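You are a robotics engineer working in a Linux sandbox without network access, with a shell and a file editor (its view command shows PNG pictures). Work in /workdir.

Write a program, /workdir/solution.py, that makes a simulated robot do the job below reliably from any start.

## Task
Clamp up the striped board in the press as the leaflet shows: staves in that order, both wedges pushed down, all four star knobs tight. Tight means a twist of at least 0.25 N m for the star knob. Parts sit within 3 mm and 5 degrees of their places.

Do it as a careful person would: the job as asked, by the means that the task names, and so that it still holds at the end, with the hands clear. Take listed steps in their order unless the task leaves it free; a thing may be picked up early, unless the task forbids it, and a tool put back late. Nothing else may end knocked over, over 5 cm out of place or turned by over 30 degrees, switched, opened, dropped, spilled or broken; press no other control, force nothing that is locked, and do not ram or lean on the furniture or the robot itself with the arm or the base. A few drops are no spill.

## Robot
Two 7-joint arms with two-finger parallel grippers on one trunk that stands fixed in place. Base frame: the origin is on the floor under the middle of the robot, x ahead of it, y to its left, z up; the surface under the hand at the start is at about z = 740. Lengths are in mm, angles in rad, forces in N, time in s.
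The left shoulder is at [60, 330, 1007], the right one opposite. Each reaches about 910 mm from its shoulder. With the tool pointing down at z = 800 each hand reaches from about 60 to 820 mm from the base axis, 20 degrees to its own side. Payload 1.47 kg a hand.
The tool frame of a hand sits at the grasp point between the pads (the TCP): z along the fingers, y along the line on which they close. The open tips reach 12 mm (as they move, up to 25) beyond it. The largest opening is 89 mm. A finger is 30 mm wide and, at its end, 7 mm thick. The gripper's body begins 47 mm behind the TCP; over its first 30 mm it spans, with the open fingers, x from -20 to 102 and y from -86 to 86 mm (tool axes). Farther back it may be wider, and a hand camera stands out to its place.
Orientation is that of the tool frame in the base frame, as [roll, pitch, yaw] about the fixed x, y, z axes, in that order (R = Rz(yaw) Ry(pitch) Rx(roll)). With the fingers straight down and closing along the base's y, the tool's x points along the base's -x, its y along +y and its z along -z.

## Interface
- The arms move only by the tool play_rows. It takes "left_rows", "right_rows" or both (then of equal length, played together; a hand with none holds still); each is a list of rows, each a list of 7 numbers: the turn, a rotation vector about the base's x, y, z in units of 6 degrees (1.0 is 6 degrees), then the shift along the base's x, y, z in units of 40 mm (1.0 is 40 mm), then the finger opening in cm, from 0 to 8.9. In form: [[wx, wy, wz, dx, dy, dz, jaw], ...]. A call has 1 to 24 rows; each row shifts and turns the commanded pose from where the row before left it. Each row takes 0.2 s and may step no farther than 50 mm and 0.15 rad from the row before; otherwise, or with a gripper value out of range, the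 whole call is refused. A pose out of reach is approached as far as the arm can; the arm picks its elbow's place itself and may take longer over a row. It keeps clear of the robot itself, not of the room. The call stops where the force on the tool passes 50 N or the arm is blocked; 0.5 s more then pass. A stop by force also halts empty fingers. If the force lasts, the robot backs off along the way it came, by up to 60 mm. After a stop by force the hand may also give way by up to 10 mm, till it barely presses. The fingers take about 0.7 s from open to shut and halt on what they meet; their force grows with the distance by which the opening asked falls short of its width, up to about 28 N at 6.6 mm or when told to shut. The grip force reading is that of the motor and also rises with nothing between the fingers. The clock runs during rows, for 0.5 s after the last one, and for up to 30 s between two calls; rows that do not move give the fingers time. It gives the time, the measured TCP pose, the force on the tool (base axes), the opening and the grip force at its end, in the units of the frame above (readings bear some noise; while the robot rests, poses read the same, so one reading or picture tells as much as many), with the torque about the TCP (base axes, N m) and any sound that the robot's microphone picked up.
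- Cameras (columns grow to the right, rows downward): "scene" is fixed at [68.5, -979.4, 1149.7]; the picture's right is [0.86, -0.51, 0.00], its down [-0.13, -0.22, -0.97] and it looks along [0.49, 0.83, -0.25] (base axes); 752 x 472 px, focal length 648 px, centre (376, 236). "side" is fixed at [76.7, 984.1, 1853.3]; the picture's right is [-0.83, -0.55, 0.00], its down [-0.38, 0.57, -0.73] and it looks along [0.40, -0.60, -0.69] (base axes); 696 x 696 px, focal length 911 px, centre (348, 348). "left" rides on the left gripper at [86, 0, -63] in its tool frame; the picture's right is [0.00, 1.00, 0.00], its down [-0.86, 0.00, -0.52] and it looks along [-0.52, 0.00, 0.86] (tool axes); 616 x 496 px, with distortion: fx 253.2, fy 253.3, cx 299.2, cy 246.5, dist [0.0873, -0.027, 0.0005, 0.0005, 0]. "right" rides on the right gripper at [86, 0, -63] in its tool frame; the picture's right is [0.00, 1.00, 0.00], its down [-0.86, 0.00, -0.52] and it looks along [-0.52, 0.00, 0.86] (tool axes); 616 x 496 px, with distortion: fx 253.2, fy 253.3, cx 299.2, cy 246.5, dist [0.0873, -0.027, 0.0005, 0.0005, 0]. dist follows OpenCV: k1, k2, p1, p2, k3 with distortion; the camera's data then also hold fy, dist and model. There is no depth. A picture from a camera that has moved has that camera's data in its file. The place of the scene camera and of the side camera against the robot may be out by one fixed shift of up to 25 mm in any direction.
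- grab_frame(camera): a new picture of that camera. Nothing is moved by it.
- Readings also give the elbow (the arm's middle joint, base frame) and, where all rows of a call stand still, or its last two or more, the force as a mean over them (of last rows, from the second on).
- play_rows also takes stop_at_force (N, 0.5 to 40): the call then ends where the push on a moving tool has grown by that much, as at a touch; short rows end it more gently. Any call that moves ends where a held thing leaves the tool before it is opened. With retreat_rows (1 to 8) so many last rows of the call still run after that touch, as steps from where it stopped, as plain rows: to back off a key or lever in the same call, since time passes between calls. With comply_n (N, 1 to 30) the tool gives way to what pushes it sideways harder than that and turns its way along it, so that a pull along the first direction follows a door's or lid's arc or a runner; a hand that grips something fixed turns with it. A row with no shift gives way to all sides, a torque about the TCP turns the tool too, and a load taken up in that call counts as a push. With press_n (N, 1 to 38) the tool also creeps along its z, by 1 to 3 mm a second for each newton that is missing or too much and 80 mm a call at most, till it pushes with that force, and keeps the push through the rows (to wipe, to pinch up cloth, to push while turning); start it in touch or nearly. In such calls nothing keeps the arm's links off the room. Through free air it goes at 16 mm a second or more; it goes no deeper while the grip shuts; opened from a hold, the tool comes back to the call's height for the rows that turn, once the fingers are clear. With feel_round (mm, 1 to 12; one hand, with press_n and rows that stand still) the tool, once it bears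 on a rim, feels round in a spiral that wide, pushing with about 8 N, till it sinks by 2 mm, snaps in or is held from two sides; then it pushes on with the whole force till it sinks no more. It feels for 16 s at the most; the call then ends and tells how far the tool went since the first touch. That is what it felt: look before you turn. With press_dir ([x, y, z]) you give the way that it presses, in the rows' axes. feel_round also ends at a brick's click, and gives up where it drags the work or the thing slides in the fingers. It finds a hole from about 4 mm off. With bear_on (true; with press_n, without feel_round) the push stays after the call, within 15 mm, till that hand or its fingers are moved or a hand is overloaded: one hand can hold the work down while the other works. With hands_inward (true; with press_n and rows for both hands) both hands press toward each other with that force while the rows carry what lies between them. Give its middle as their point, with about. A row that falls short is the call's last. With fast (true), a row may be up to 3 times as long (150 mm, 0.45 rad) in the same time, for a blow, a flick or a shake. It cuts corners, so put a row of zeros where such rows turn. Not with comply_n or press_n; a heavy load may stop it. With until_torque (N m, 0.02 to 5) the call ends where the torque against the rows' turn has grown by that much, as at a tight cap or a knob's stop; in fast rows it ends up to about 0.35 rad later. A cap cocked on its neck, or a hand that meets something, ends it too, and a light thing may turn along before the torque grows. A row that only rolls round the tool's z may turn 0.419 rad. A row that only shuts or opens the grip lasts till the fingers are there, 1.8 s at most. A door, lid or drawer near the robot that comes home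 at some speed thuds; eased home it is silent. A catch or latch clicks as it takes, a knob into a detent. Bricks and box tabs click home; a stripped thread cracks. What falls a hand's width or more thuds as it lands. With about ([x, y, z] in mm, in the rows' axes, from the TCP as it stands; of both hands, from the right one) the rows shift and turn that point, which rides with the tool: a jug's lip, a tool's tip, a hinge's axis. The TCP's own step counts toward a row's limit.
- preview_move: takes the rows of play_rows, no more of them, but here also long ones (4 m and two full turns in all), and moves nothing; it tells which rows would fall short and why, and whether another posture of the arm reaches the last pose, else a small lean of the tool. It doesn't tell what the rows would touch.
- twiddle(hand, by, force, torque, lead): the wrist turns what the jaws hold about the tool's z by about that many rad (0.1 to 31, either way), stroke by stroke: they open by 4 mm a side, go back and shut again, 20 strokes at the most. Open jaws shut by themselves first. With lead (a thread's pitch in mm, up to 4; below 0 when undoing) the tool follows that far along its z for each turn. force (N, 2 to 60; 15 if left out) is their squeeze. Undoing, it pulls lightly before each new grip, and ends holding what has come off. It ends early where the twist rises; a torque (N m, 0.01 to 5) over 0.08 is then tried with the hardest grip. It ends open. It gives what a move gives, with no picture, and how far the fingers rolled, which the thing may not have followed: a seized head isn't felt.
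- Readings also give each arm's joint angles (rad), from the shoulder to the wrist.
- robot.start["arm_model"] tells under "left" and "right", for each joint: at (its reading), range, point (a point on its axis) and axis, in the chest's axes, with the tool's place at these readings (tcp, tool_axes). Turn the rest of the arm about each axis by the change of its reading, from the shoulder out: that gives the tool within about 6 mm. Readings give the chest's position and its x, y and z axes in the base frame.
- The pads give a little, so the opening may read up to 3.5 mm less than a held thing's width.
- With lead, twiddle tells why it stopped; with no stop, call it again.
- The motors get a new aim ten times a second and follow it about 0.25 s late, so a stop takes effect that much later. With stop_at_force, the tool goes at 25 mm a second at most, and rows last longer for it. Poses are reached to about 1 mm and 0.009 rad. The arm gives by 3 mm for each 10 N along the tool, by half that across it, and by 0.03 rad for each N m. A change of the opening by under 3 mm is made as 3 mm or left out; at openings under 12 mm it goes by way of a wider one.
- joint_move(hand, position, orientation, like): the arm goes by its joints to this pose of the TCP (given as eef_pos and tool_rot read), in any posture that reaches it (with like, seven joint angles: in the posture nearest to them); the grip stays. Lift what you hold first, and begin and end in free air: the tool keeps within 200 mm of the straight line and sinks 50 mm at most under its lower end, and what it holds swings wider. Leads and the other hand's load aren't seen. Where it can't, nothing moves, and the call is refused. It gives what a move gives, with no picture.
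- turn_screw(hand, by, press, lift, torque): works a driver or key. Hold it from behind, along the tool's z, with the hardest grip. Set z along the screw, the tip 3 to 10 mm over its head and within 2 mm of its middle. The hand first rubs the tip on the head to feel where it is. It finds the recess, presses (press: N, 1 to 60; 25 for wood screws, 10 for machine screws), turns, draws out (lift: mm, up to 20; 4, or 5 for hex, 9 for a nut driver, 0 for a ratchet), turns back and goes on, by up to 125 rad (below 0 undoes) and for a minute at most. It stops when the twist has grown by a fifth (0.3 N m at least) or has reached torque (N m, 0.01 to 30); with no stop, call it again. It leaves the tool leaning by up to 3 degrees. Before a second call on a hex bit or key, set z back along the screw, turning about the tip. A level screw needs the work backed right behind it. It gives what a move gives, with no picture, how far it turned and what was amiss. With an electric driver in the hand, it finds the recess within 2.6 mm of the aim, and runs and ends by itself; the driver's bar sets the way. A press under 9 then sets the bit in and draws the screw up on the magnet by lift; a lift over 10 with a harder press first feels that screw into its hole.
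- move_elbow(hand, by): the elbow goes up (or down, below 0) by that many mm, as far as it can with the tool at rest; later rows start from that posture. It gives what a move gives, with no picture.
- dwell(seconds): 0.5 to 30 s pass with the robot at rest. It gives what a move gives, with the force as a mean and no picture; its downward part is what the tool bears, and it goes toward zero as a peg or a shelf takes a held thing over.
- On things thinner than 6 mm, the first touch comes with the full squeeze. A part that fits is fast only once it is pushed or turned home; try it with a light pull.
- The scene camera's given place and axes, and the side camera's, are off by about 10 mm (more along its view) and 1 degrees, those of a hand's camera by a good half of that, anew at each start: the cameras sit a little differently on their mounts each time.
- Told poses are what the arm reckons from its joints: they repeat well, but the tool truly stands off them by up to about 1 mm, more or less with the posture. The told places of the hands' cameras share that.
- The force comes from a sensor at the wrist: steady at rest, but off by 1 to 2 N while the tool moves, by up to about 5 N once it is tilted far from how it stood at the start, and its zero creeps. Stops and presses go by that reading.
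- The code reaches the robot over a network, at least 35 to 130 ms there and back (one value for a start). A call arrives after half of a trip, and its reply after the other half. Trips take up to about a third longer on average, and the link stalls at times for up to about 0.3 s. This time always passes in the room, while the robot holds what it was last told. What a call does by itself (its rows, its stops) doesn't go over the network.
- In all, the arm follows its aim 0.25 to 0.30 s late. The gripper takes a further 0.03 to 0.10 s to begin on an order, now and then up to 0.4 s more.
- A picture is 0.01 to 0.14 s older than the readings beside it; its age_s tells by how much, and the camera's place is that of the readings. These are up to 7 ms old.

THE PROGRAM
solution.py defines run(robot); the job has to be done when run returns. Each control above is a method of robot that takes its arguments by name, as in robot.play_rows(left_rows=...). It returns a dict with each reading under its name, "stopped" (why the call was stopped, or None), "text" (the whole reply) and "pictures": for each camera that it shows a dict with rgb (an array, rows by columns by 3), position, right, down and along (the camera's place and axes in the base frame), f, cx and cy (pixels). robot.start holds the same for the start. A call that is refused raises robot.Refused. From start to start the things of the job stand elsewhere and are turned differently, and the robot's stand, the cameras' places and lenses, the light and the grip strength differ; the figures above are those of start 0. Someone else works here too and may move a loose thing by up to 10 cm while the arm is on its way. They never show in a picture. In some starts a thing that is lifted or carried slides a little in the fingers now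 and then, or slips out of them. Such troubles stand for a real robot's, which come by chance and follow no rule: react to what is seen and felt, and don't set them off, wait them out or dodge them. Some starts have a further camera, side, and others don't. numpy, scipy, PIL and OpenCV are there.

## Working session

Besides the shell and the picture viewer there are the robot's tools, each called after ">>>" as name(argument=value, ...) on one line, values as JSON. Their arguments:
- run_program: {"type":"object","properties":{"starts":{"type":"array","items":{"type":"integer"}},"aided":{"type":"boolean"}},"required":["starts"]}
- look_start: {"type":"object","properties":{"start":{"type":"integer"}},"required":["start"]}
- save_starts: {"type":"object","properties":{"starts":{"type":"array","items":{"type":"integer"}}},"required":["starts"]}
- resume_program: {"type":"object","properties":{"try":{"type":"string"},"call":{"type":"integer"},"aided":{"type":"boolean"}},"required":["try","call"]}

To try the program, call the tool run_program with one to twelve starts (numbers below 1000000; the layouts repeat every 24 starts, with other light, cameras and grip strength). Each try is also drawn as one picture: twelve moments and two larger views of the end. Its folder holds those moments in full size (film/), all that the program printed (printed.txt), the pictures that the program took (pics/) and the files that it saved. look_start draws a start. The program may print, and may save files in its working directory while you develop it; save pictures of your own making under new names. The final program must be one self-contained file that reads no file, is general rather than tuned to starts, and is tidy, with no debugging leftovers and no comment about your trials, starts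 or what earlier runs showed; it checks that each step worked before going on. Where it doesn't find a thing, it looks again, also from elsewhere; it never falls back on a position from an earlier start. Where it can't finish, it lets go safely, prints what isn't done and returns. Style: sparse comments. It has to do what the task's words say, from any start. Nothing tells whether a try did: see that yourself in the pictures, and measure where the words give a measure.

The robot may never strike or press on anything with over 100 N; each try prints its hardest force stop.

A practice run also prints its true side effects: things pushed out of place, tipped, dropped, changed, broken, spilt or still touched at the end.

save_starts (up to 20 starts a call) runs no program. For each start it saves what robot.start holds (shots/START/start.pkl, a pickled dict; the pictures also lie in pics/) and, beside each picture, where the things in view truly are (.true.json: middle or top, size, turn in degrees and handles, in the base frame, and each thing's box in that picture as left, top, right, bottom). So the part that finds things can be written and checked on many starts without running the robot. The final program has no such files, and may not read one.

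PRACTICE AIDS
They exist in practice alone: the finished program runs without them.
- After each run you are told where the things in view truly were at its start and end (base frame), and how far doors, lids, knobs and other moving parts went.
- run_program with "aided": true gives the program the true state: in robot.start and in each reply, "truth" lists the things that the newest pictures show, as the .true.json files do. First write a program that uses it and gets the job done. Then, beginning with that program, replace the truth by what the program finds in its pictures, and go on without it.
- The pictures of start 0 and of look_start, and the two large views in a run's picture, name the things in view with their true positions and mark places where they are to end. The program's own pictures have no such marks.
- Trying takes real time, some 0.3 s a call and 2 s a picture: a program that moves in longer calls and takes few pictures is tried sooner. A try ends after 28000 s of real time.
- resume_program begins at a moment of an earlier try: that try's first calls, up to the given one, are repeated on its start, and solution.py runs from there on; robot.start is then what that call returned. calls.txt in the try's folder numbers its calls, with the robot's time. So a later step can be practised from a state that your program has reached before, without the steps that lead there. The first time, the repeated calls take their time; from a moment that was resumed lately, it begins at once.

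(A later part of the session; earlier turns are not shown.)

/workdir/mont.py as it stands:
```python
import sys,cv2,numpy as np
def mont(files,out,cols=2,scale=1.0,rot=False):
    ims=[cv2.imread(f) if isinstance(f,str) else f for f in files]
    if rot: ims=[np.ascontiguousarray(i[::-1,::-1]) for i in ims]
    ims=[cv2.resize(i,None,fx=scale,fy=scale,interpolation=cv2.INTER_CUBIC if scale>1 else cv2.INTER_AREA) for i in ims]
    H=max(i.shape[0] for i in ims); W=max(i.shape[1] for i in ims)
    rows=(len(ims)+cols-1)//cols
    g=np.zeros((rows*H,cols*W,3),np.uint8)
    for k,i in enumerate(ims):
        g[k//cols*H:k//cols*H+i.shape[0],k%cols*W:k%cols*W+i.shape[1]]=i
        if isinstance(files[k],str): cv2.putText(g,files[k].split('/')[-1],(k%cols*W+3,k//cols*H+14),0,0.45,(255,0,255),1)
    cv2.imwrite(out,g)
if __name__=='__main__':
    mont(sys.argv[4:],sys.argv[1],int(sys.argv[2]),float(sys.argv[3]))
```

View /workdir/tmp/m.png

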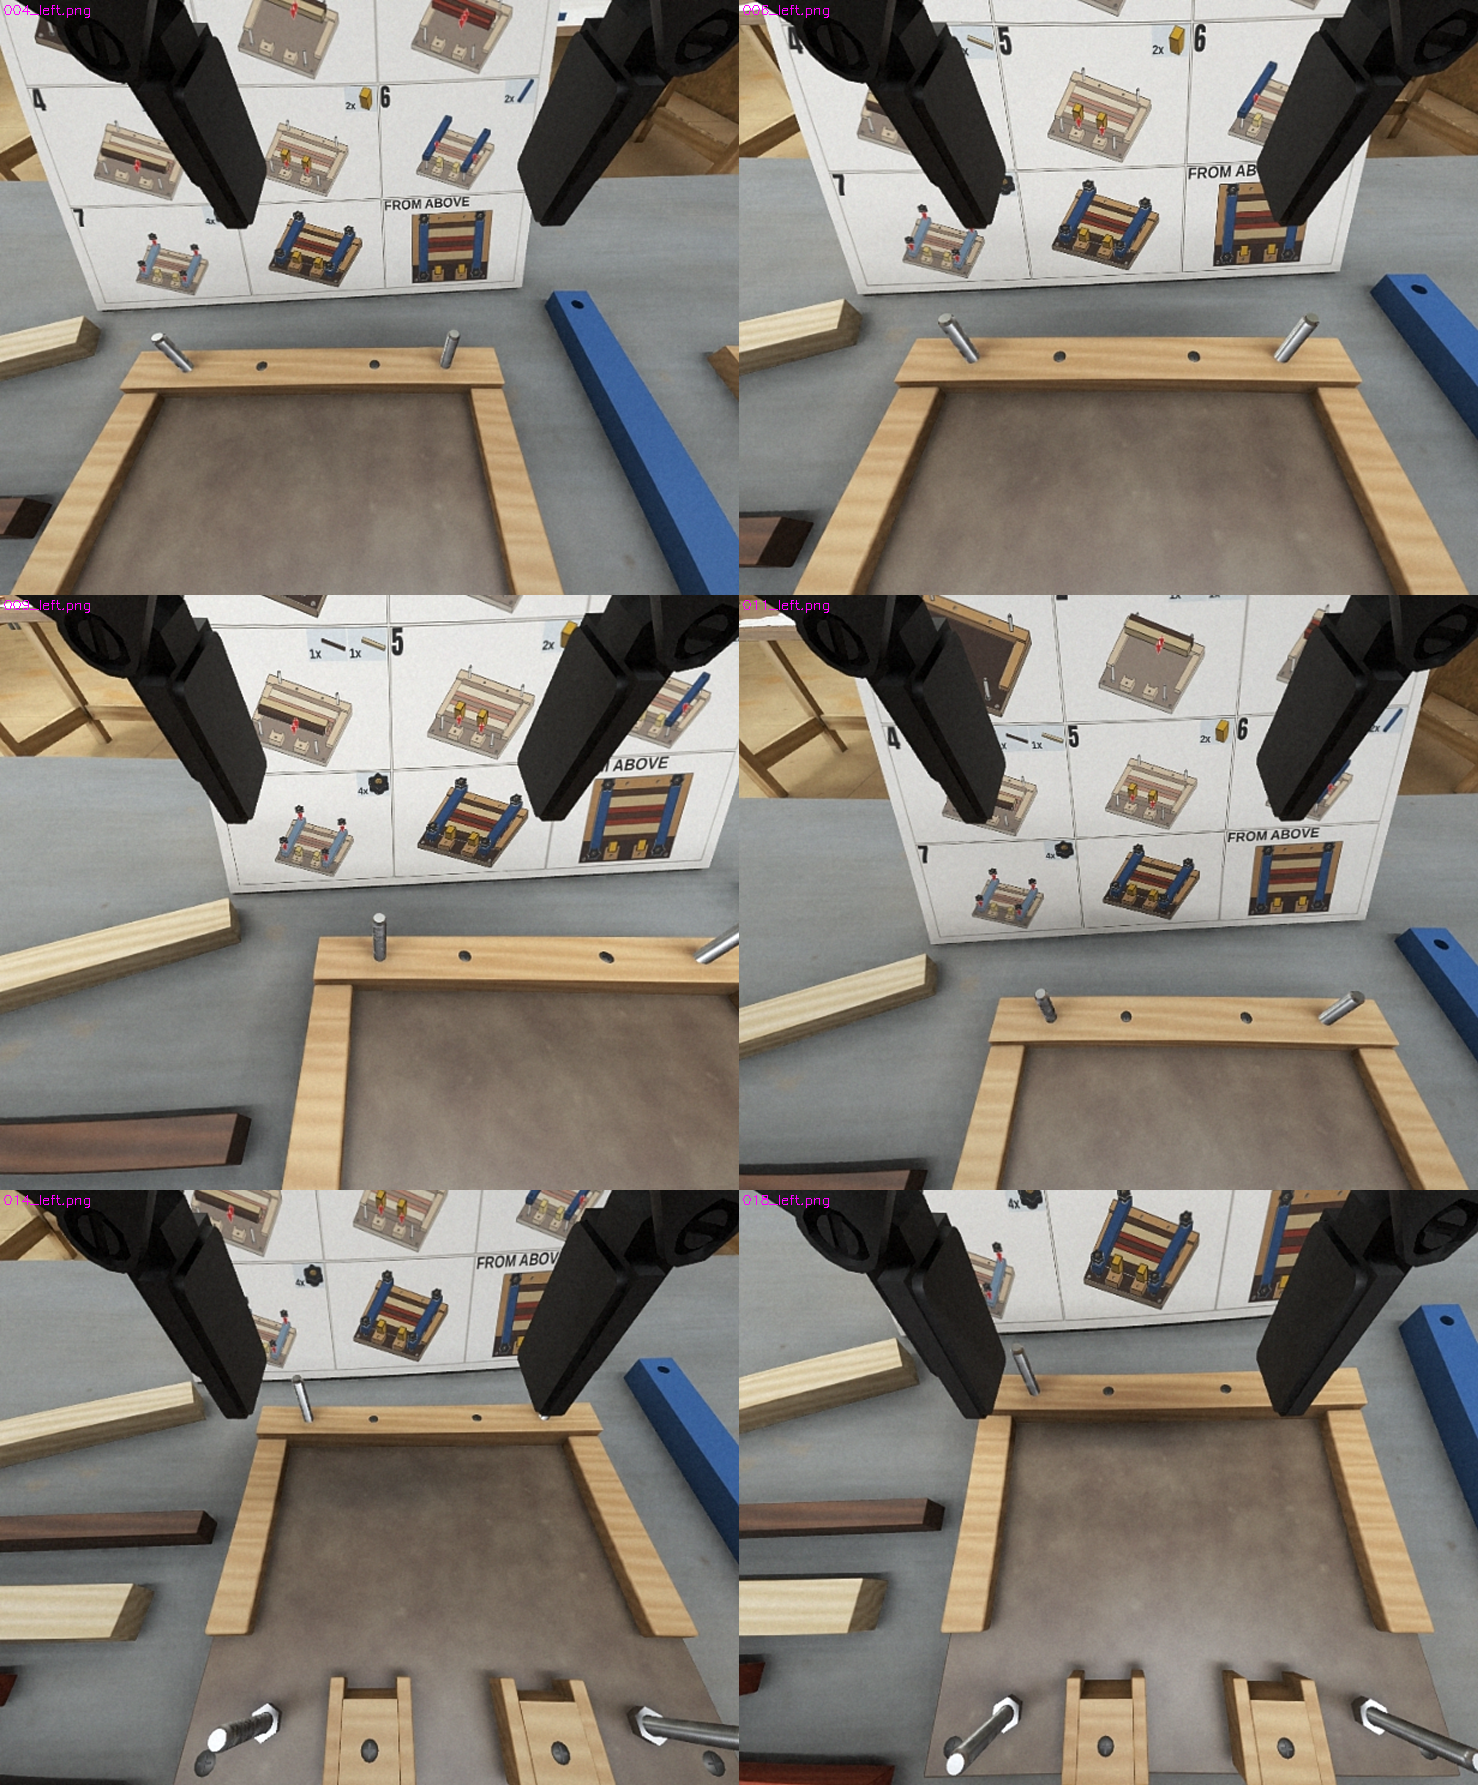

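View /workdir/tmp/m2.png

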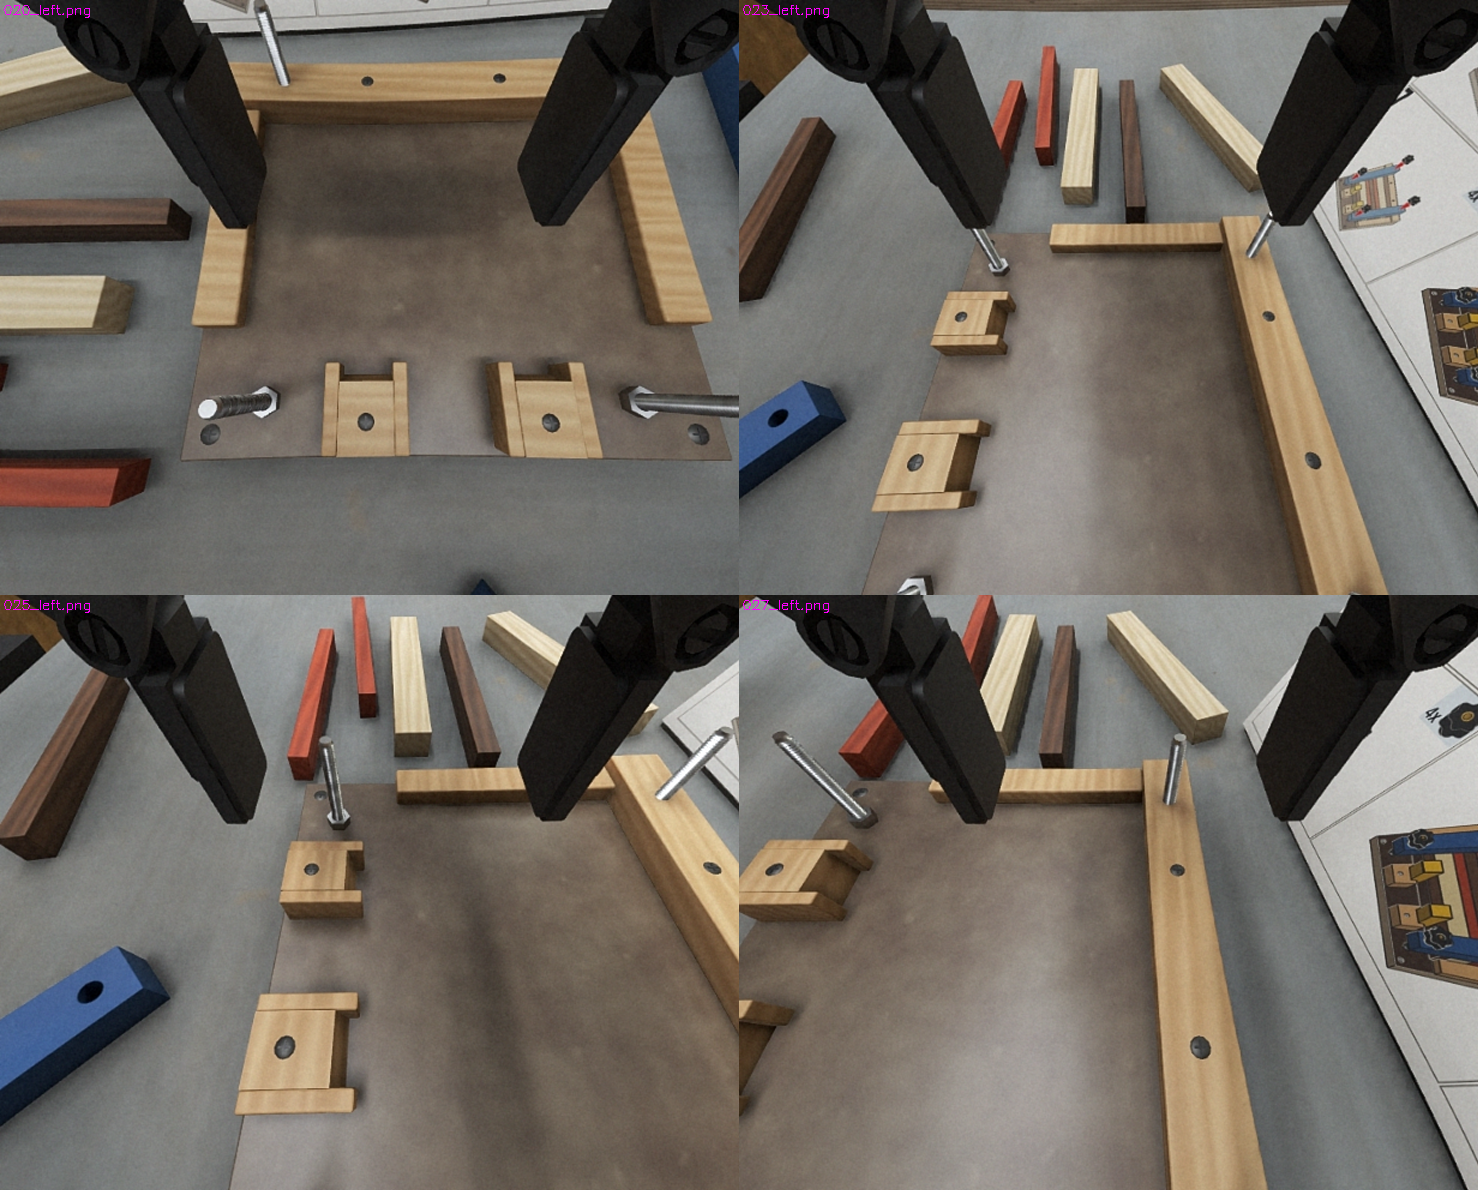

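```bash
cd /workdir; python3 -c "
import cv2,numpy as np
from mont import *
d='runs/003_start2/pics/'
def L(k): return cv2.imread(d+'%03d_left.png'%k)[::-1,::-1]
def Z(i,x,y,w,h,f): return cv2.resize(i[y:y+h,x:x+w],None,fx=f,fy=f,interpolation=cv2.INTER_LANCZOS4)
mont([Z(L(9),470,135,125,100,6),Z(L(9),335,140,125,100,6),Z(L(6),240,45,125,100,6),Z(L(27),491,150,125,170,4.5)],'tmp/m.png',2)
"
```

```text
(no output)
```

View /workdir/tmp/m.png

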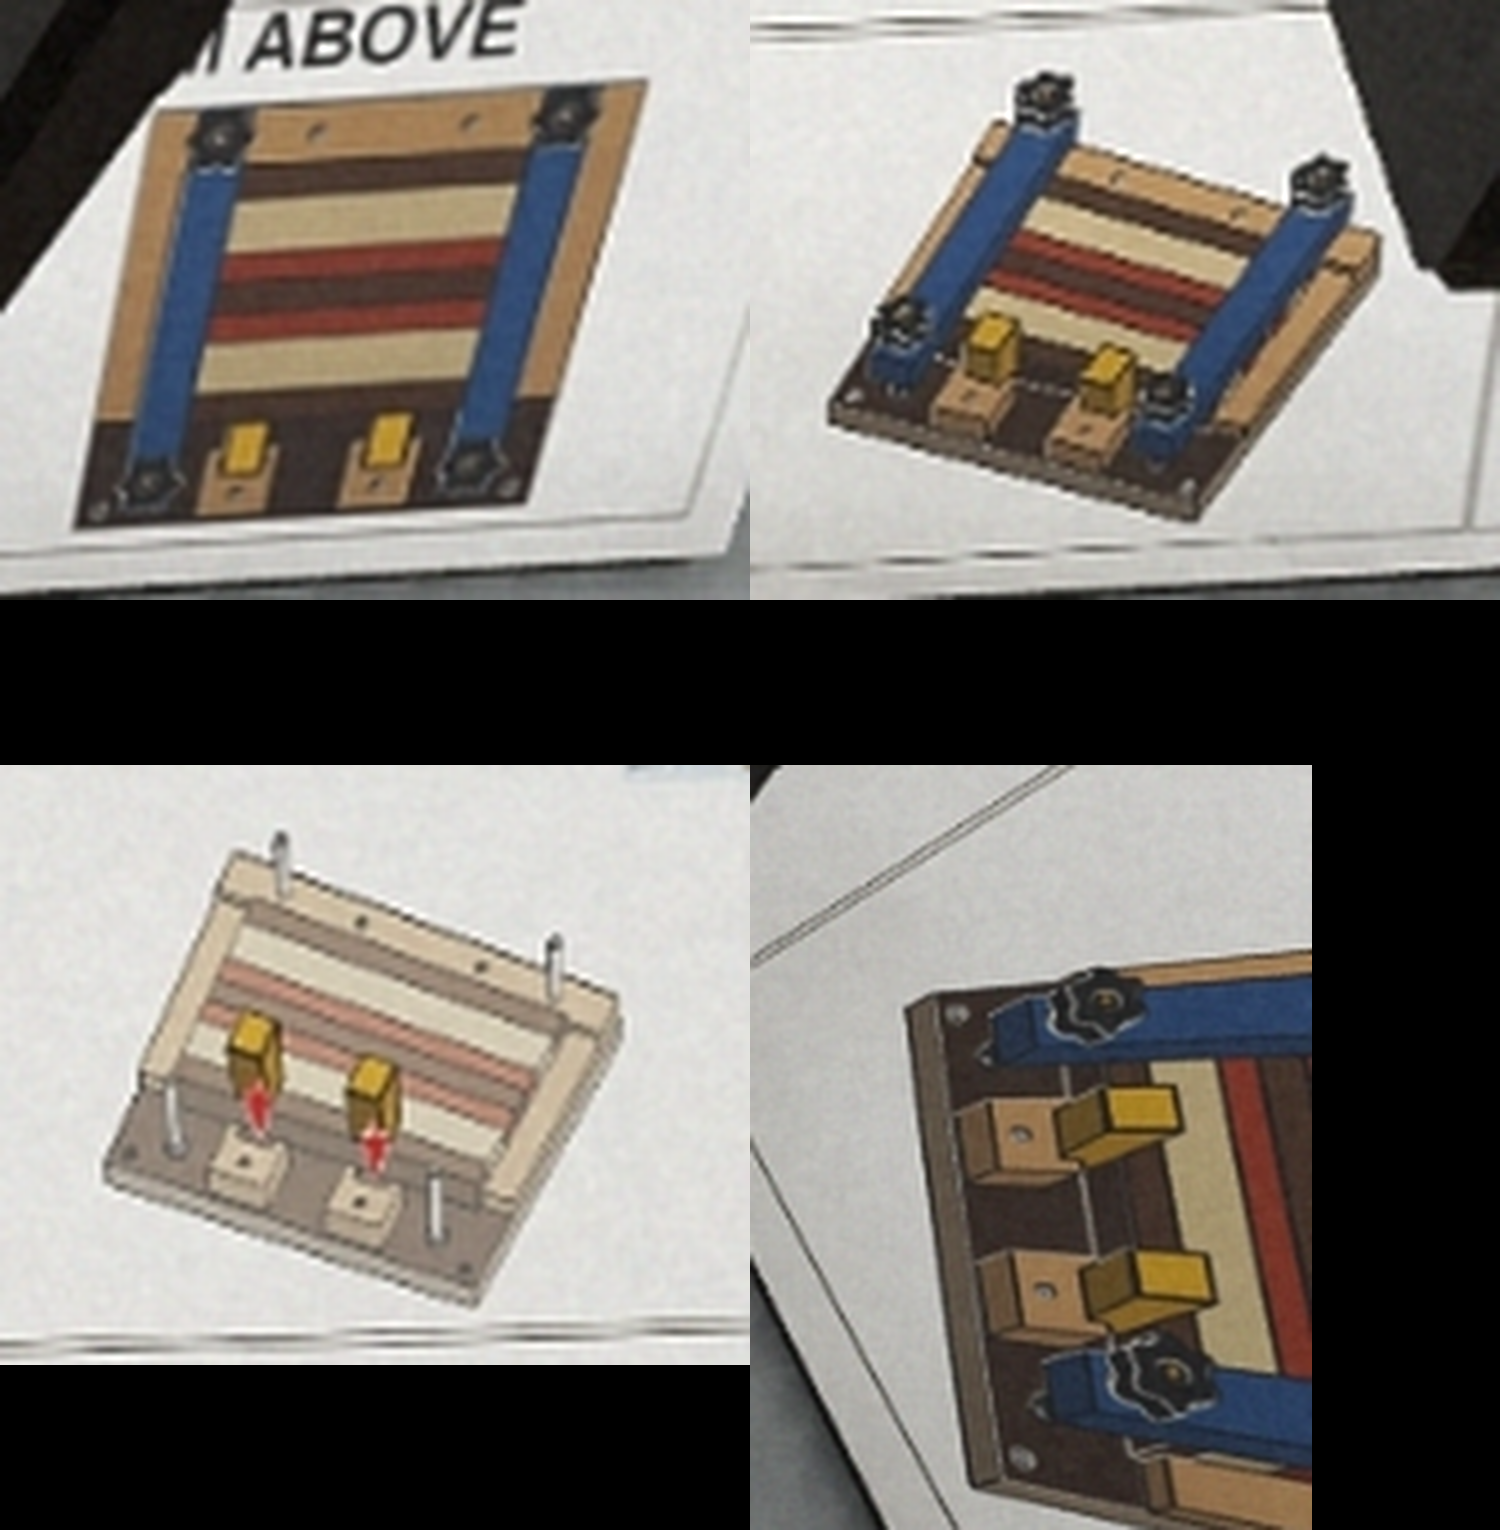

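```bash
cd /workdir; cat > t_tri.py <<'E'
import json,cv2,numpy as np,glob
np.set_printoptions(precision=1,suppress=True,linewidth=200)
d='runs/003_start2/pics/'
def ray(k,x,y,ox,oy):
    c=json.load(open(d+'%03d_left.json'%k))
    u=615-((x-ox+.5)/1.2-.5); v=495-((y-oy+.5)/1.2-.5)
    K=np.array([[c['f'],0,c['cx']],[0,c['fy'],c['cy']],[0,0,1]])
    n=cv2.undistortPoints(np.array([[[u,v]]]),K,np.array(c['dist']))[0,0]
    r=n[0]*np.array(c['right'])+n[1]*np.array(c['down'])+np.array(c['along'])
    return np.array(c['position']),r/np.linalg.norm(r)
O={20:(0,0),23:(739,0),25:(0,595),27:(739,595),14:(0,1190),18:(739,1190),4:(0,0),6:(739,0),9:(0,595),11:(739,595)}
def tri(name,obs):
    A=np.zeros((3,3));b=np.zeros(3);rs=[ray(k,x,y,*O[k]) for k,x,y in obs]
    for p,r in rs:
        M=np.eye(3)-np.outer(r,r);A+=M;b+=M@p
    X=np.linalg.solve(A,b);print(name,X,np.array([np.linalg.norm(np.cross(X-p,r)) for p,r in rs]))
tri('screw blk L',[(20,366,421),(14,369,1750),(18,1105,1746)])
tri('screw blk L',[(23,961,316),(25,311,869),(27,774,869)])
tri('screw blk R',[(20,550,423),(14,560,1752),(18,1285,1747),(23,915,462),(25,285,1047)])
tri('screw fence L',[(20,367,81),(14,373,1419),(18,1108,1391),(4,262,366),(6,1060,356),(9,464,956),(11,1126,1016)])
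tri('screw fence L',[(23,1268,316),(25,712,868),(27,1177,870)])
tri('screw fence R',[(20,499,78),(14,476,1417),(18,1225,1388),(4,374,364),(6,1194,356),(9,606,957),(11,1246,1017)])
tri('stud FL top',[(20,207,408),(14,218,1740),(18,955,1764),(25,327,739),(27,781,737)])
tri('stud BL top',[(4,157,338),(6,945,319),(9,379,918),(11,1041,993),(27,1180,738)])
tri('stud BR top',[(4,454,334),(6,1311,318),(11,1357,996)])
tri('base screw L',[(20,210,434),(14,205,1761),(25,321,795),(27,860,792)])
tri('base FL',[(20,181,460),(18,925,1775),(25,305,784),(23,977,234)])
tri('rail L end out',[(20,192,324),(14,206,1633),(18,941,1631),(25,397,771),(23,1051,225)])
tri('rail R end out',[(20,711,321),(14,697,1637),(18,1433,1631)])
tri('fence L in',[(4,121,387),(6,895,381),(9,314,978),(11,989,1040)])
tri('fence L out',[(4,141,352),(6,917,339),(9,319,937),(11,1001,997)])
tri('fence R in',[(4,504,383),(6,1362,381),(11,1398,1043)])
tri('rail L in fence',[(4,156,394),(6,938,389),(9,352,986),(11,1024,1046)])
tri('rail R in fence',[(4,473,389),(6,1315,388),(11,1356,1049)])
tri('cheek LL tip',[(20,326,363),(25,362,842),(23,1012,292)])
tri('cheek LR tip',[(20,407,363),(25,361,903),(23,1005,346)])
tri('blk LL front',[(20,322,455),(25,290,842),(23,946,291)])
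tri('blk R face',[(25,336,1010),(23,955,435),(20,571,380)])
for s in range(24):
    th={}
    for f in glob.glob(f'shots/{s}/pics/*.true.json'):
        for t in json.load(open(f))['things']: th[(t['name'],tuple(t['centre']))]=t
    o=[]
    for (n,c),t in sorted(th.items()):
        r=min(np.hypot(c[0]-60,c[1]-330),np.hypot(c[0]-60,c[1]+330))
        if r>700 and any(w in n for w in ['stave','wedge','bar','knob']) and abs(c[1])<700: o.append('%s(%d,%d,%d)=%d'%(n.replace('yellow ','').replace('star ','')[:4],c[0],c[1],t['yaw'],r))
    print(s,' '.join(o))
E
python3 t_tri.py
```

```text
screw blk L [538.4  86.4 783.2] [0.3 0.4 0. ]
screw blk L [544.6  89.9 779.5] [0.1 0.3 0.3]
screw blk R [541.    3.9 781.3] [3.2 2.9 2.9 4.4 4.5]
screw fence L [741.9  86.6 779.6] [1.2 0.8 0.7 1.5 0.6 0.4 0.4]
screw fence L [750.   89.6 780.1] [0.3 0.3 0.3]
screw fence R [741.6   3.4 781.4] [0.8 1.  0.9 1.2 0.8 0.5 0.5]
stud FL top [549.1 141.9 816.8] [2.5 3.  3.6 5.8 3.7]
stud BL top [744.3 140.6 816.6] [2.6 1.7 1.2 1.6 6.5]
stud BR top [742.1 -50.  818.5] [0.4 0.2 0.3]
base screw L [534.7 169.9 757.5] [4.  3.5 4.6 2.9]
base FL [523.6 179.2 760.6] [3.5 3.2 3.2 3.5]
rail L end out [589.2 179.9 770.8] [2.8 2.7 3.  4.8 3.5]
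rail R end out [587.2 -91.9 770.7] [0.4 0.5 0.2]
fence L in [728.2 178.9 776.3] [0.4 0.5 0.3 0.2]
fence L out [756.9 179.5 776.4] [0.8 0.3 0.5 0.9]
fence R in [727.8 -90.  779.1] [0.6 0.1 0.7]
rail L in fence [725.1 156.2 771.6] [0.5 0.3 0.4 0.4]
rail R in fence [727.9 -70.4 767.2] [0.3 0.6 0.5]
cheek LL tip [569.5 110.7 774.8] [5.6 2.6 3.4]
cheek LR tip [570.3  69.8 773.5] [6.8 2.9 4.7]
blk LL front [528.  108.4 779.4] [4.4 2.6 1.9]
blk R face [565.   11.5 806. ] [ 2.8  8.4 10.8]
0 ash (863,462,91)=813
1 ash (800,278,-78)=741 wedg(802,-434,-130)=749 wedg(914,-245,151)=858
2 
3 ash (886,529,80)=849 knob(760,-260,-90)=703 knob(760,-190,-90)=713 wedg(862,-166,38)=818 wedg(868,-259,7)=811
4 ash (780,416,104)=725 wedg(842,-263,44)=784
5 ash (793,372,98)=734 knob(754,-179,-99)=710 knob(812,-259,-99)=755 knob(823,-190,-99)=775
6 ash (809,313,-95)=749 knob(809,-319,-83)=749 knob(817,-389,-83)=759 wedg(841,-238,56)=786
7 ash (857,372,-76)=798 knob(755,-218,-87)=703 knob(759,-288,-87)=700
8 ash (802,445,62)=750 knob(762,-233,-83)=708 knob(770,-303,-83)=710 knob(832,-225,-83)=779 knob(840,-295,-83)=780
9 ash (913,337,-48)=853 knob(760,-360,-90)=700 knob(760,-290,-90)=701 waln(769,321,-108)=709
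10 knob(760,-397,-90)=703 knob(761,-327,-90)=701 waln(900,337,94)=840 wedg(892,-388,-76)=834
11 ash (908,421,12)=852 knob(769,-316,-91)=709 knob(770,-246,-91)=714
12 ash (838,355,17)=778 knob(800,-355,-76)=740 knob(818,-423,-76)=763
13 ash (821,435,-94)=768 blue(850,-305,-2)=790
14 ash (878,486,42)=832 wedg(896,-258,115)=839
15 pada(814,381,-90)=755 wedg(776,-80,-74)=758 wedg(841,-369,155)=781
16 ash (780,284,105)=721 knob(779,-359,-90)=719 knob(779,-289,-90)=720 wedg(812,-168,168)=769
17 ash (843,421,-59)=788 knob(774,-345,-104)=714 knob(791,-277,-104)=732
18 ash (761,430,-87)=708 wedg(850,-281,65)=791 wedg(879,-206,3)=828
19 ash (878,474,-95)=830 knob(747,-192,-88)=700 waln(767,448,-110)=716
20 ash (815,466,118)=767 wedg(916,-241,-81)=860
21 ash (758,385,-84)=700 knob(780,-318,-104)=720 knob(797,-250,-104)=741 knob(848,-335,-104)=788 knob(865,-267,-104)=807
22 ash (838,502,16)=796 knob(745,-163,-90)=705
23 ash (838,470,-104)=790 knob(767,-342,-118)=707 knob(800,-280,-118)=741 knob(829,-374,-118)=770 knob(862,-313,-118)=802
```

View /workdir/runs/003_start2/film.png

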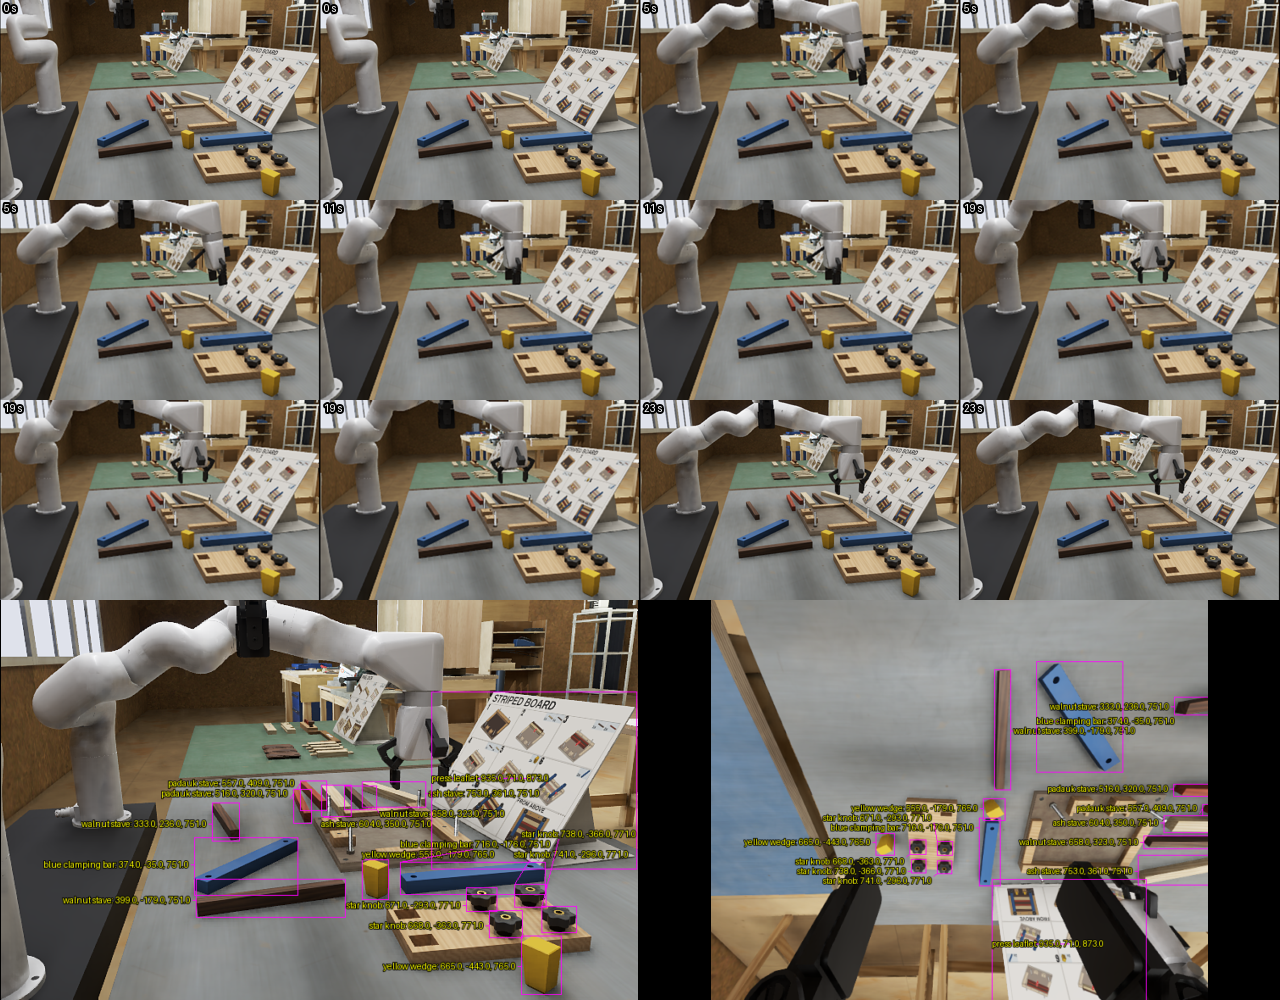

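```bash
cd /workdir; cat > t1.py <<'E'
import pickle, numpy as np
from scipy.spatial.transform import Rotation as Ro
np.set_printoptions(precision=4,suppress=True,linewidth=200)
P=pickle.load(open('runs/003_start2/pics.pkl','rb'))
for p,r in P:
    h='left';R=Ro.from_euler('xyz',r[h+'_tool_rot']).as_matrix(); t=np.array(r[h+'_eef_pos'])
    print((R.T@(p['position']-t)).round(2),R.T@p['along'],R.T@p['right'],p['age_s'],t,r['left_joint angles'])
print([ (t['name'],t.get('size'),t['centre'],t['yaw']) for t in P[0][1]['truth']] if isinstance(P[0][1]['truth'],list) else P[0][1]['truth'])
E
python3 t1.py
```

```text
Traceback (most recent call last):
  File "/workdir/t1.py", line 6, in <module>
    h='left';R=Ro.from_euler('xyz',r[h+'_tool_rot']).as_matrix(); t=np.array(r[h+'_eef_pos'])
                                   ~^^^^^^^^^^^^^^^
KeyError: 'left_tool_rot'
```

```bash
cd /workdir; cat > solution.py <<'E'
import numpy as np, pickle, cv2, time, os, sys
from scipy.spatial.transform import Rotation as Ro

def down(yaw, tilt=0.0):
    return Ro.from_euler('z', yaw, degrees=True) * Ro.from_euler('y', -tilt, degrees=True) * Ro.from_matrix(np.diag([1., -1, -1]))

def run(robot):
    print(os.getcwd(), os.path.exists('/workdir/mont.py'), time.time())
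    S = {'r': robot.start}
    def pose(h):
        r = S['r']
        return np.array(r[h + '_eef_pos']), Ro.from_euler('xyz', r[h + '_tool_rot'])
    def go(h, p, R, jaw=8.9, step=45, **kw):
        p0, R0 = pose(h)
        w = (R * R0.inv()).as_rotvec(); d = np.array(p) - p0
        n = int(max(np.ceil(np.linalg.norm(d) / step), np.ceil(np.linalg.norm(w) / 0.14), 1))
        row = list(w / n / np.radians(6)) + list(d / n / 40) + [jaw]
        t=time.time()
        while n > 0:
            k = min(n, 24); n -= k
            S['r'] = r = robot.play_rows(**{h + '_rows': [row] * k}, **kw)
        print(h, p, '->', r[h+'_eef_pos'], np.round((pose(h)[1]*R.inv()).as_rotvec(),4), 'F', r[h+'_contact_force'], 'gap', r[h+'_finger_gap'], r[h+'_finger_force'], r[h+'_joint angles'], r['stopped'], 't', r['time_s'], round(time.time()-t,2))
        if r['stopped'] or kw: print('   ', r['text'].split('time_s')[0])
    pics = []
    def snap(h):
        t=time.time()
        r = robot.grab_frame(camera=h)
        print('snap', r[h+'_eef_pos'], round(time.time()-t,2))
        pics.append((h, r['pictures'][h], {k: v for k, v in r.items() if k != 'pictures'}))
    h='right'
    go(h, [450, -300, 1000], down(120))
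    go(h, [520, -330, 950], down(90)); snap(h)
    go(h, [640, -400, 870], down(60, 0)); snap(h)
    go(h, [640, -400, 870], down(0, 0)); snap(h)
    go(h, [670, -330, 830], down(0, 15)); snap(h)
    go(h, [650, -430, 835], down(-62, 0)); snap(h)
    go(h, [670, -340, 835], down(-90, 0)); snap(h)
    go(h, [560, -180, 850], down(-56, 0)); snap(h)
    go(h, [560, -180, 850], down(34, 0)); snap(h)
    go(h, [520, -120, 850], down(124, 0)); snap(h)
    go(h, [560, 40, 880], down(90, 0)); snap(h)
    go(h, [560, 40, 880], down(30, 20)); snap(h)
    go(h, [620, 0, 900], down(0, 20)); snap(h)
    go(h, [600, 20, 880], down(-90, 0)); snap(h)
    go(h, [374, -35, 850], down(45, 0)); snap(h)
    go(h, [450, -380, 850], down(0, 0))
    for jaw in (8.9, 6.0, 4.0, 3.0, 2.0, 0.0):
        go(h, [450, -380, 775], down(0, 0), jaw)
        S['r']=robot.play_rows(right_rows=[[0]*6+[jaw]]*4)
        go(h, [450, -380, 745], down(0, 0), jaw, step=2, stop_at_force=3)
        S['r']=r=robot.dwell(seconds=0.5); print('  rest', r[h+'_eef_pos'], r[h+'_contact_force'], r[h+'_finger_gap'])
        snap(h)
    go(h, [450, -380, 900], down(0, 0), 0.0)
    for k in range(4):
        go(h, [450.5, -380, 900], down(0, 0), 0.0)
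    for k in range(3):
        S['r']=r=robot.play_rows(right_rows=[[0,0,0,0.5/40,0,0,0]]); print('  step', r[h+'_eef_pos'], r[h+'_tool_rot'])
    for k in range(3):
        S['r']=r=robot.play_rows(right_rows=[[0,0,0,0,0,0,0]]); print('  zero', r[h+'_eef_pos'], r[h+'_tool_rot'])
    for k in range(3):
        S['r']=r=robot.play_rows(right_rows=[[0,0,0.03,0,0,0,0]]); print('  rot', r[h+'_eef_pos'], r[h+'_tool_rot'])
    pickle.dump(pics, open('pics.pkl', 'wb'))
    print(time.time())
E
```

```text
(no output)
```

>>> run_program(starts=[2])

```text
start 2: the program crashed; ended at 4 s after 3 calls; force stops 0; side effects: none; picture: runs/004_start2/film.png
truly, at the start (base frame, mm): walnut stave middle [333.0, 236.0, 751.0], turned 100.0 degrees; ash stave middle [753.0, 361.0, 751.0], turned -69.0 degrees; padauk stave middle [557.0, 409.0, 751.0], turned 94.0 degrees; walnut stave middle [658.0, 323.0, 751.0], turned -89.0 degrees; padauk stave middle [516.0, 320.0, 751.0], turned -91.0 degrees; ash stave middle [604.0, 350.0, 751.0], turned -90.0 degrees; walnut stave middle [399.0, -179.0, 751.0], turned -175.0 degrees; yellow wedge middle [555.0, -179.0, 765.0], turned -146.0 degrees; blue clamping bar middle [374.0, -35.0, 751.0], turned 135.0 degrees; yellow wedge middle [665.0, -443.0, 765.0], turned -152.0 degrees; blue clamping bar middle [716.0, -176.0, 751.0], turned -90.0 degrees; star knob middle [671.0, -293.0, 771.0], turned -93.0 degrees; star knob middle [668.0, -363.0, 771.0], turned -93.0 degrees; star knob middle [741.0, -296.0, 771.0], turned -93.0 degrees; star knob middle [738.0, -366.0, 771.0], turned -93.0 degrees
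truly, at the end (base frame, mm): walnut stave middle [333.0, 236.0, 751.0], turned 100.0 degrees; ash stave middle [753.0, 361.0, 751.0], turned -69.0 degrees; padauk stave middle [557.0, 409.0, 751.0], turned 94.0 degrees; walnut stave middle [658.0, 323.0, 751.0], turned -89.0 degrees; padauk stave middle [516.0, 320.0, 751.0], turned -91.0 degrees; ash stave middle [604.0, 350.0, 751.0], turned -90.0 degrees; walnut stave middle [399.0, -179.0, 751.0], turned -175.0 degrees; yellow wedge middle [555.0, -179.0, 765.0], turned -146.0 degrees; blue clamping bar middle [374.0, -35.0, 751.0], turned 135.0 degrees; yellow wedge middle [665.0, -443.0, 765.0], turned -152.0 degrees; blue clamping bar middle [716.0, -176.0, 751.0], turned -90.0 degrees; star knob middle [671.0, -293.0, 771.0], turned -93.0 degrees; star knob middle [668.0, -363.0, 771.0], turned -93.0 degrees; star knob middle [741.0, -296.0, 771.0], turned -93.0 degrees; star knob middle [738.0, -366.0, 771.0], turned -93.0 degrees; knob holder middle [657.0, -328.0, 755.0], turned -93.0 degrees
/workdir/runs/004_start2 True 1798109374.7879534
right [450, -300, 1000] -> [450.4, -300.5, 1000.5] [ 0.0009  0.0024 -0.0034] F [0.0, -0.1, -0.1] gap 88.9 0.1 [1.126, -0.483, -0.894, 2.217, -0.389, 1.269, -1.676] None t 2.4 1.88
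right [520, -330, 950] -> [520.6, -330.0, 950.5] [-0.007   0.0016 -0.0018] F [0.8, -0.5, -0.1] gap 88.9 0.0 [1.182, -0.028, -1.169, 2.103, -0.038, 1.052, -1.539] None t 3.8 1.18
Traceback (most recent call last):
  File "solution.py", line 32, in run
    go(h, [520, -330, 950], down(90)); snap(h)
                                       ~~~~^^^
  File "solution.py", line 28, in snap
    print('snap', r[h+'_eef_pos'], round(time.time()-t,2))
                  ~^^^^^^^^^^^^^^
KeyError: 'right_eef_pos'
```

```bash
cd /workdir; python3 - <<'E'
s=open('solution.py').read()
s=s.replace("print('snap', r[h+'_eef_pos'], round(time.time()-t,2))","print('snap', round(time.time()-t,2), list(r))")
s=s.replace("for k, v in r.items() if k != 'pictures'","for k, v in S['r'].items() if k != 'pictures'")
open('solution.py','w').write(s)
E
```

```text
(no output)
```

>>> run_program(starts=[2], aided=true)

```text
start 2: the program ran to its end; ended at 88 s after 74 calls; force stops 0; side effects: none; picture: runs/005_start2/film.png
truly, at the start (base frame, mm): walnut stave middle [333.0, 236.0, 751.0], turned 100.0 degrees; ash stave middle [753.0, 361.0, 751.0], turned -69.0 degrees; padauk stave middle [557.0, 409.0, 751.0], turned 94.0 degrees; walnut stave middle [658.0, 323.0, 751.0], turned -89.0 degrees; padauk stave middle [516.0, 320.0, 751.0], turned -91.0 degrees; ash stave middle [604.0, 350.0, 751.0], turned -90.0 degrees; walnut stave middle [399.0, -179.0, 751.0], turned -175.0 degrees; yellow wedge middle [555.0, -179.0, 765.0], turned -146.0 degrees; blue clamping bar middle [374.0, -35.0, 751.0], turned 135.0 degrees; yellow wedge middle [665.0, -443.0, 765.0], turned -152.0 degrees; blue clamping bar middle [716.0, -176.0, 751.0], turned -90.0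 degrees; star knob middle [671.0, -293.0, 771.0], turned -93.0 degrees; star knob middle [668.0, -363.0, 771.0], turned -93.0 degrees; star knob middle [741.0, -296.0, 771.0], turned -93.0 degrees; star knob middle [738.0, -366.0, 771.0], turned -93.0 degrees
truly, at the end (base frame, mm): walnut stave middle [333.0, 236.0, 751.0], turned 100.0 degrees; ash stave middle [753.0, 361.0, 751.0], turned -69.0 degrees; padauk stave middle [557.0, 409.0, 751.0], turned 94.0 degrees; walnut stave middle [658.0, 323.0, 751.0], turned -89.0 degrees; padauk stave middle [516.0, 320.0, 751.0], turned -91.0 degrees; ash stave middle [604.0, 350.0, 751.0], turned -90.0 degrees; walnut stave middle [399.0, -179.0, 751.0], turned -175.0 degrees; yellow wedge middle [555.0, -179.0, 765.0], turned -146.0 degrees; blue clamping bar middle [374.0, -35.0, 751.0], turned 135.0 degrees; yellow wedge middle [665.0, -443.0, 765.0], turned -152.0 degrees; blue clamping bar middle [716.0, -176.0, 751.0], turned -90.0 degrees; star knob middle [671.0, -293.0, 771.0], turned -93.0 degrees; star knob middle [668.0, -363.0, 771.0], turned -93.0 degrees; star knob middle [741.0, -296.0, 771.0], turned -93.0 degrees; star knob middle [738.0, -366.0, 771.0], turned -93.0 degrees; knob holder middle [657.0, -328.0, 755.0], turned -93.0 degrees
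 2.505, -0.541, 0.553, 0.272] None t 65.0 1.2
right [450, -380, 745] -> [450.1, -380.3, 765.0] [-0.0026  0.002  -0.005 ] F [0.0, -0.3, 0.0] gap 20.1 0.1 [1.927, -0.342, -2.121, 2.501, -0.597, 0.538, 0.312] stopped in row 7 (right hand): the force on the tool changed by as much as was asked; the commanded pose now lies on the row's line, as far along as the tool got t 68.4 1.23
    
  rest [450.0, -380.3, 765.0] [0.1, -0.2, 0.1] 20.1
snap 0.97 ['stopped', 'text', 'taken', 'truth', 'pictures']
right [450, -380, 775] -> [449.7, -380.0, 774.8] [ 0.0076 -0.002   0.005 ] F [0.0, 0.0, -0.3] gap 0.0 22.9 [1.864, -0.318, -2.051, 2.506, -0.541, 0.552, 0.258] None t 71.0 0.92
right [450, -380, 745] -> [449.4, -379.8, 764.5] [0.0076 0.     0.005 ] F [0.1, -0.1, 0.3] gap 0.0 22.0 [1.915, -0.351, -2.114, 2.501, -0.6, 0.534, 0.3] stopped in row 7 (right hand): the force on the tool changed by as much as was asked; the commanded pose now lies on the row's line, as far along as the tool got t 74.4 1.57
    
  rest [449.3, -379.9, 764.5] [0.0, 0.0, 0.3] 0.0
snap 0.98 ['stopped', 'text', 'taken', 'truth', 'pictures']
right [450, -380, 900] -> [450.3, -379.1, 899.1] [-0.0086 -0.002  -0.007 ] F [-0.2, 0.1, -0.7] gap 0.0 22.4 [1.023, -0.372, -1.101, 2.412, -0.421, 0.944, 0.213] None t 77.0 1.31
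right [450.5, -380, 900] -> [450.3, -380.5, 900.7] [ 0.0006 -0.002   0.002 ] F [0.0, -0.1, -0.1] gap 0.0 23.0 [1.026, -0.379, -1.108, 2.407, -0.417, 0.951, 0.197] None t 77.9 0.6
right [450.5, -380, 900] -> [450.6, -380.4, 899.4] [ 0.0006 -0.002   0.002 ] F [0.0, 0.1, -0.3] gap 0.0 22.7 [1.028, -0.375, -1.112, 2.409, -0.417, 0.948, 0.195] None t 78.7 0.69
right [450.5, -380, 900] -> [450.6, -379.4, 900.6] [ 0.0006 -0.002   0.003 ] F [-0.1, -0.2, 0.1] gap 0.0 22.7 [1.028, -0.377, -1.107, 2.407, -0.415, 0.951, 0.199] None t 79.5 0.66
right [450.5, -380, 900] -> [450.7, -380.7, 899.7] [ 0.0016  0.007  -0.007 ] F [-0.3, -0.1, -0.4] gap 0.0 23.3 [1.035, -0.367, -1.117, 2.4, -0.403, 0.955, 0.195] None t 80.3 1.24
  step [452.0, -380.5, 899.7] [-3.14, 0.007, -0.007]
  step [451.9, -380.6, 899.6] [-3.14, 0.007, -0.007]
  step [451.9, -380.6, 899.6] [-3.14, 0.007, -0.007]
  zero [451.9, -380.6, 899.6] [-3.14, 0.007, -0.007]
  zero [451.9, -380.6, 899.6] [-3.14, 0.007, -0.007]
  zero [451.9, -380.6, 899.6] [-3.14, 0.007, -0.007]
  rot [452.6, -380.9, 899.8] [-3.14, 0.007, 0.004]
  rot [452.6, -380.9, 899.7] [-3.14, 0.007, 0.002]
  rot [452.6, -380.9, 899.7] [-3.14, 0.007, 0.002]
1798109536.116972
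```

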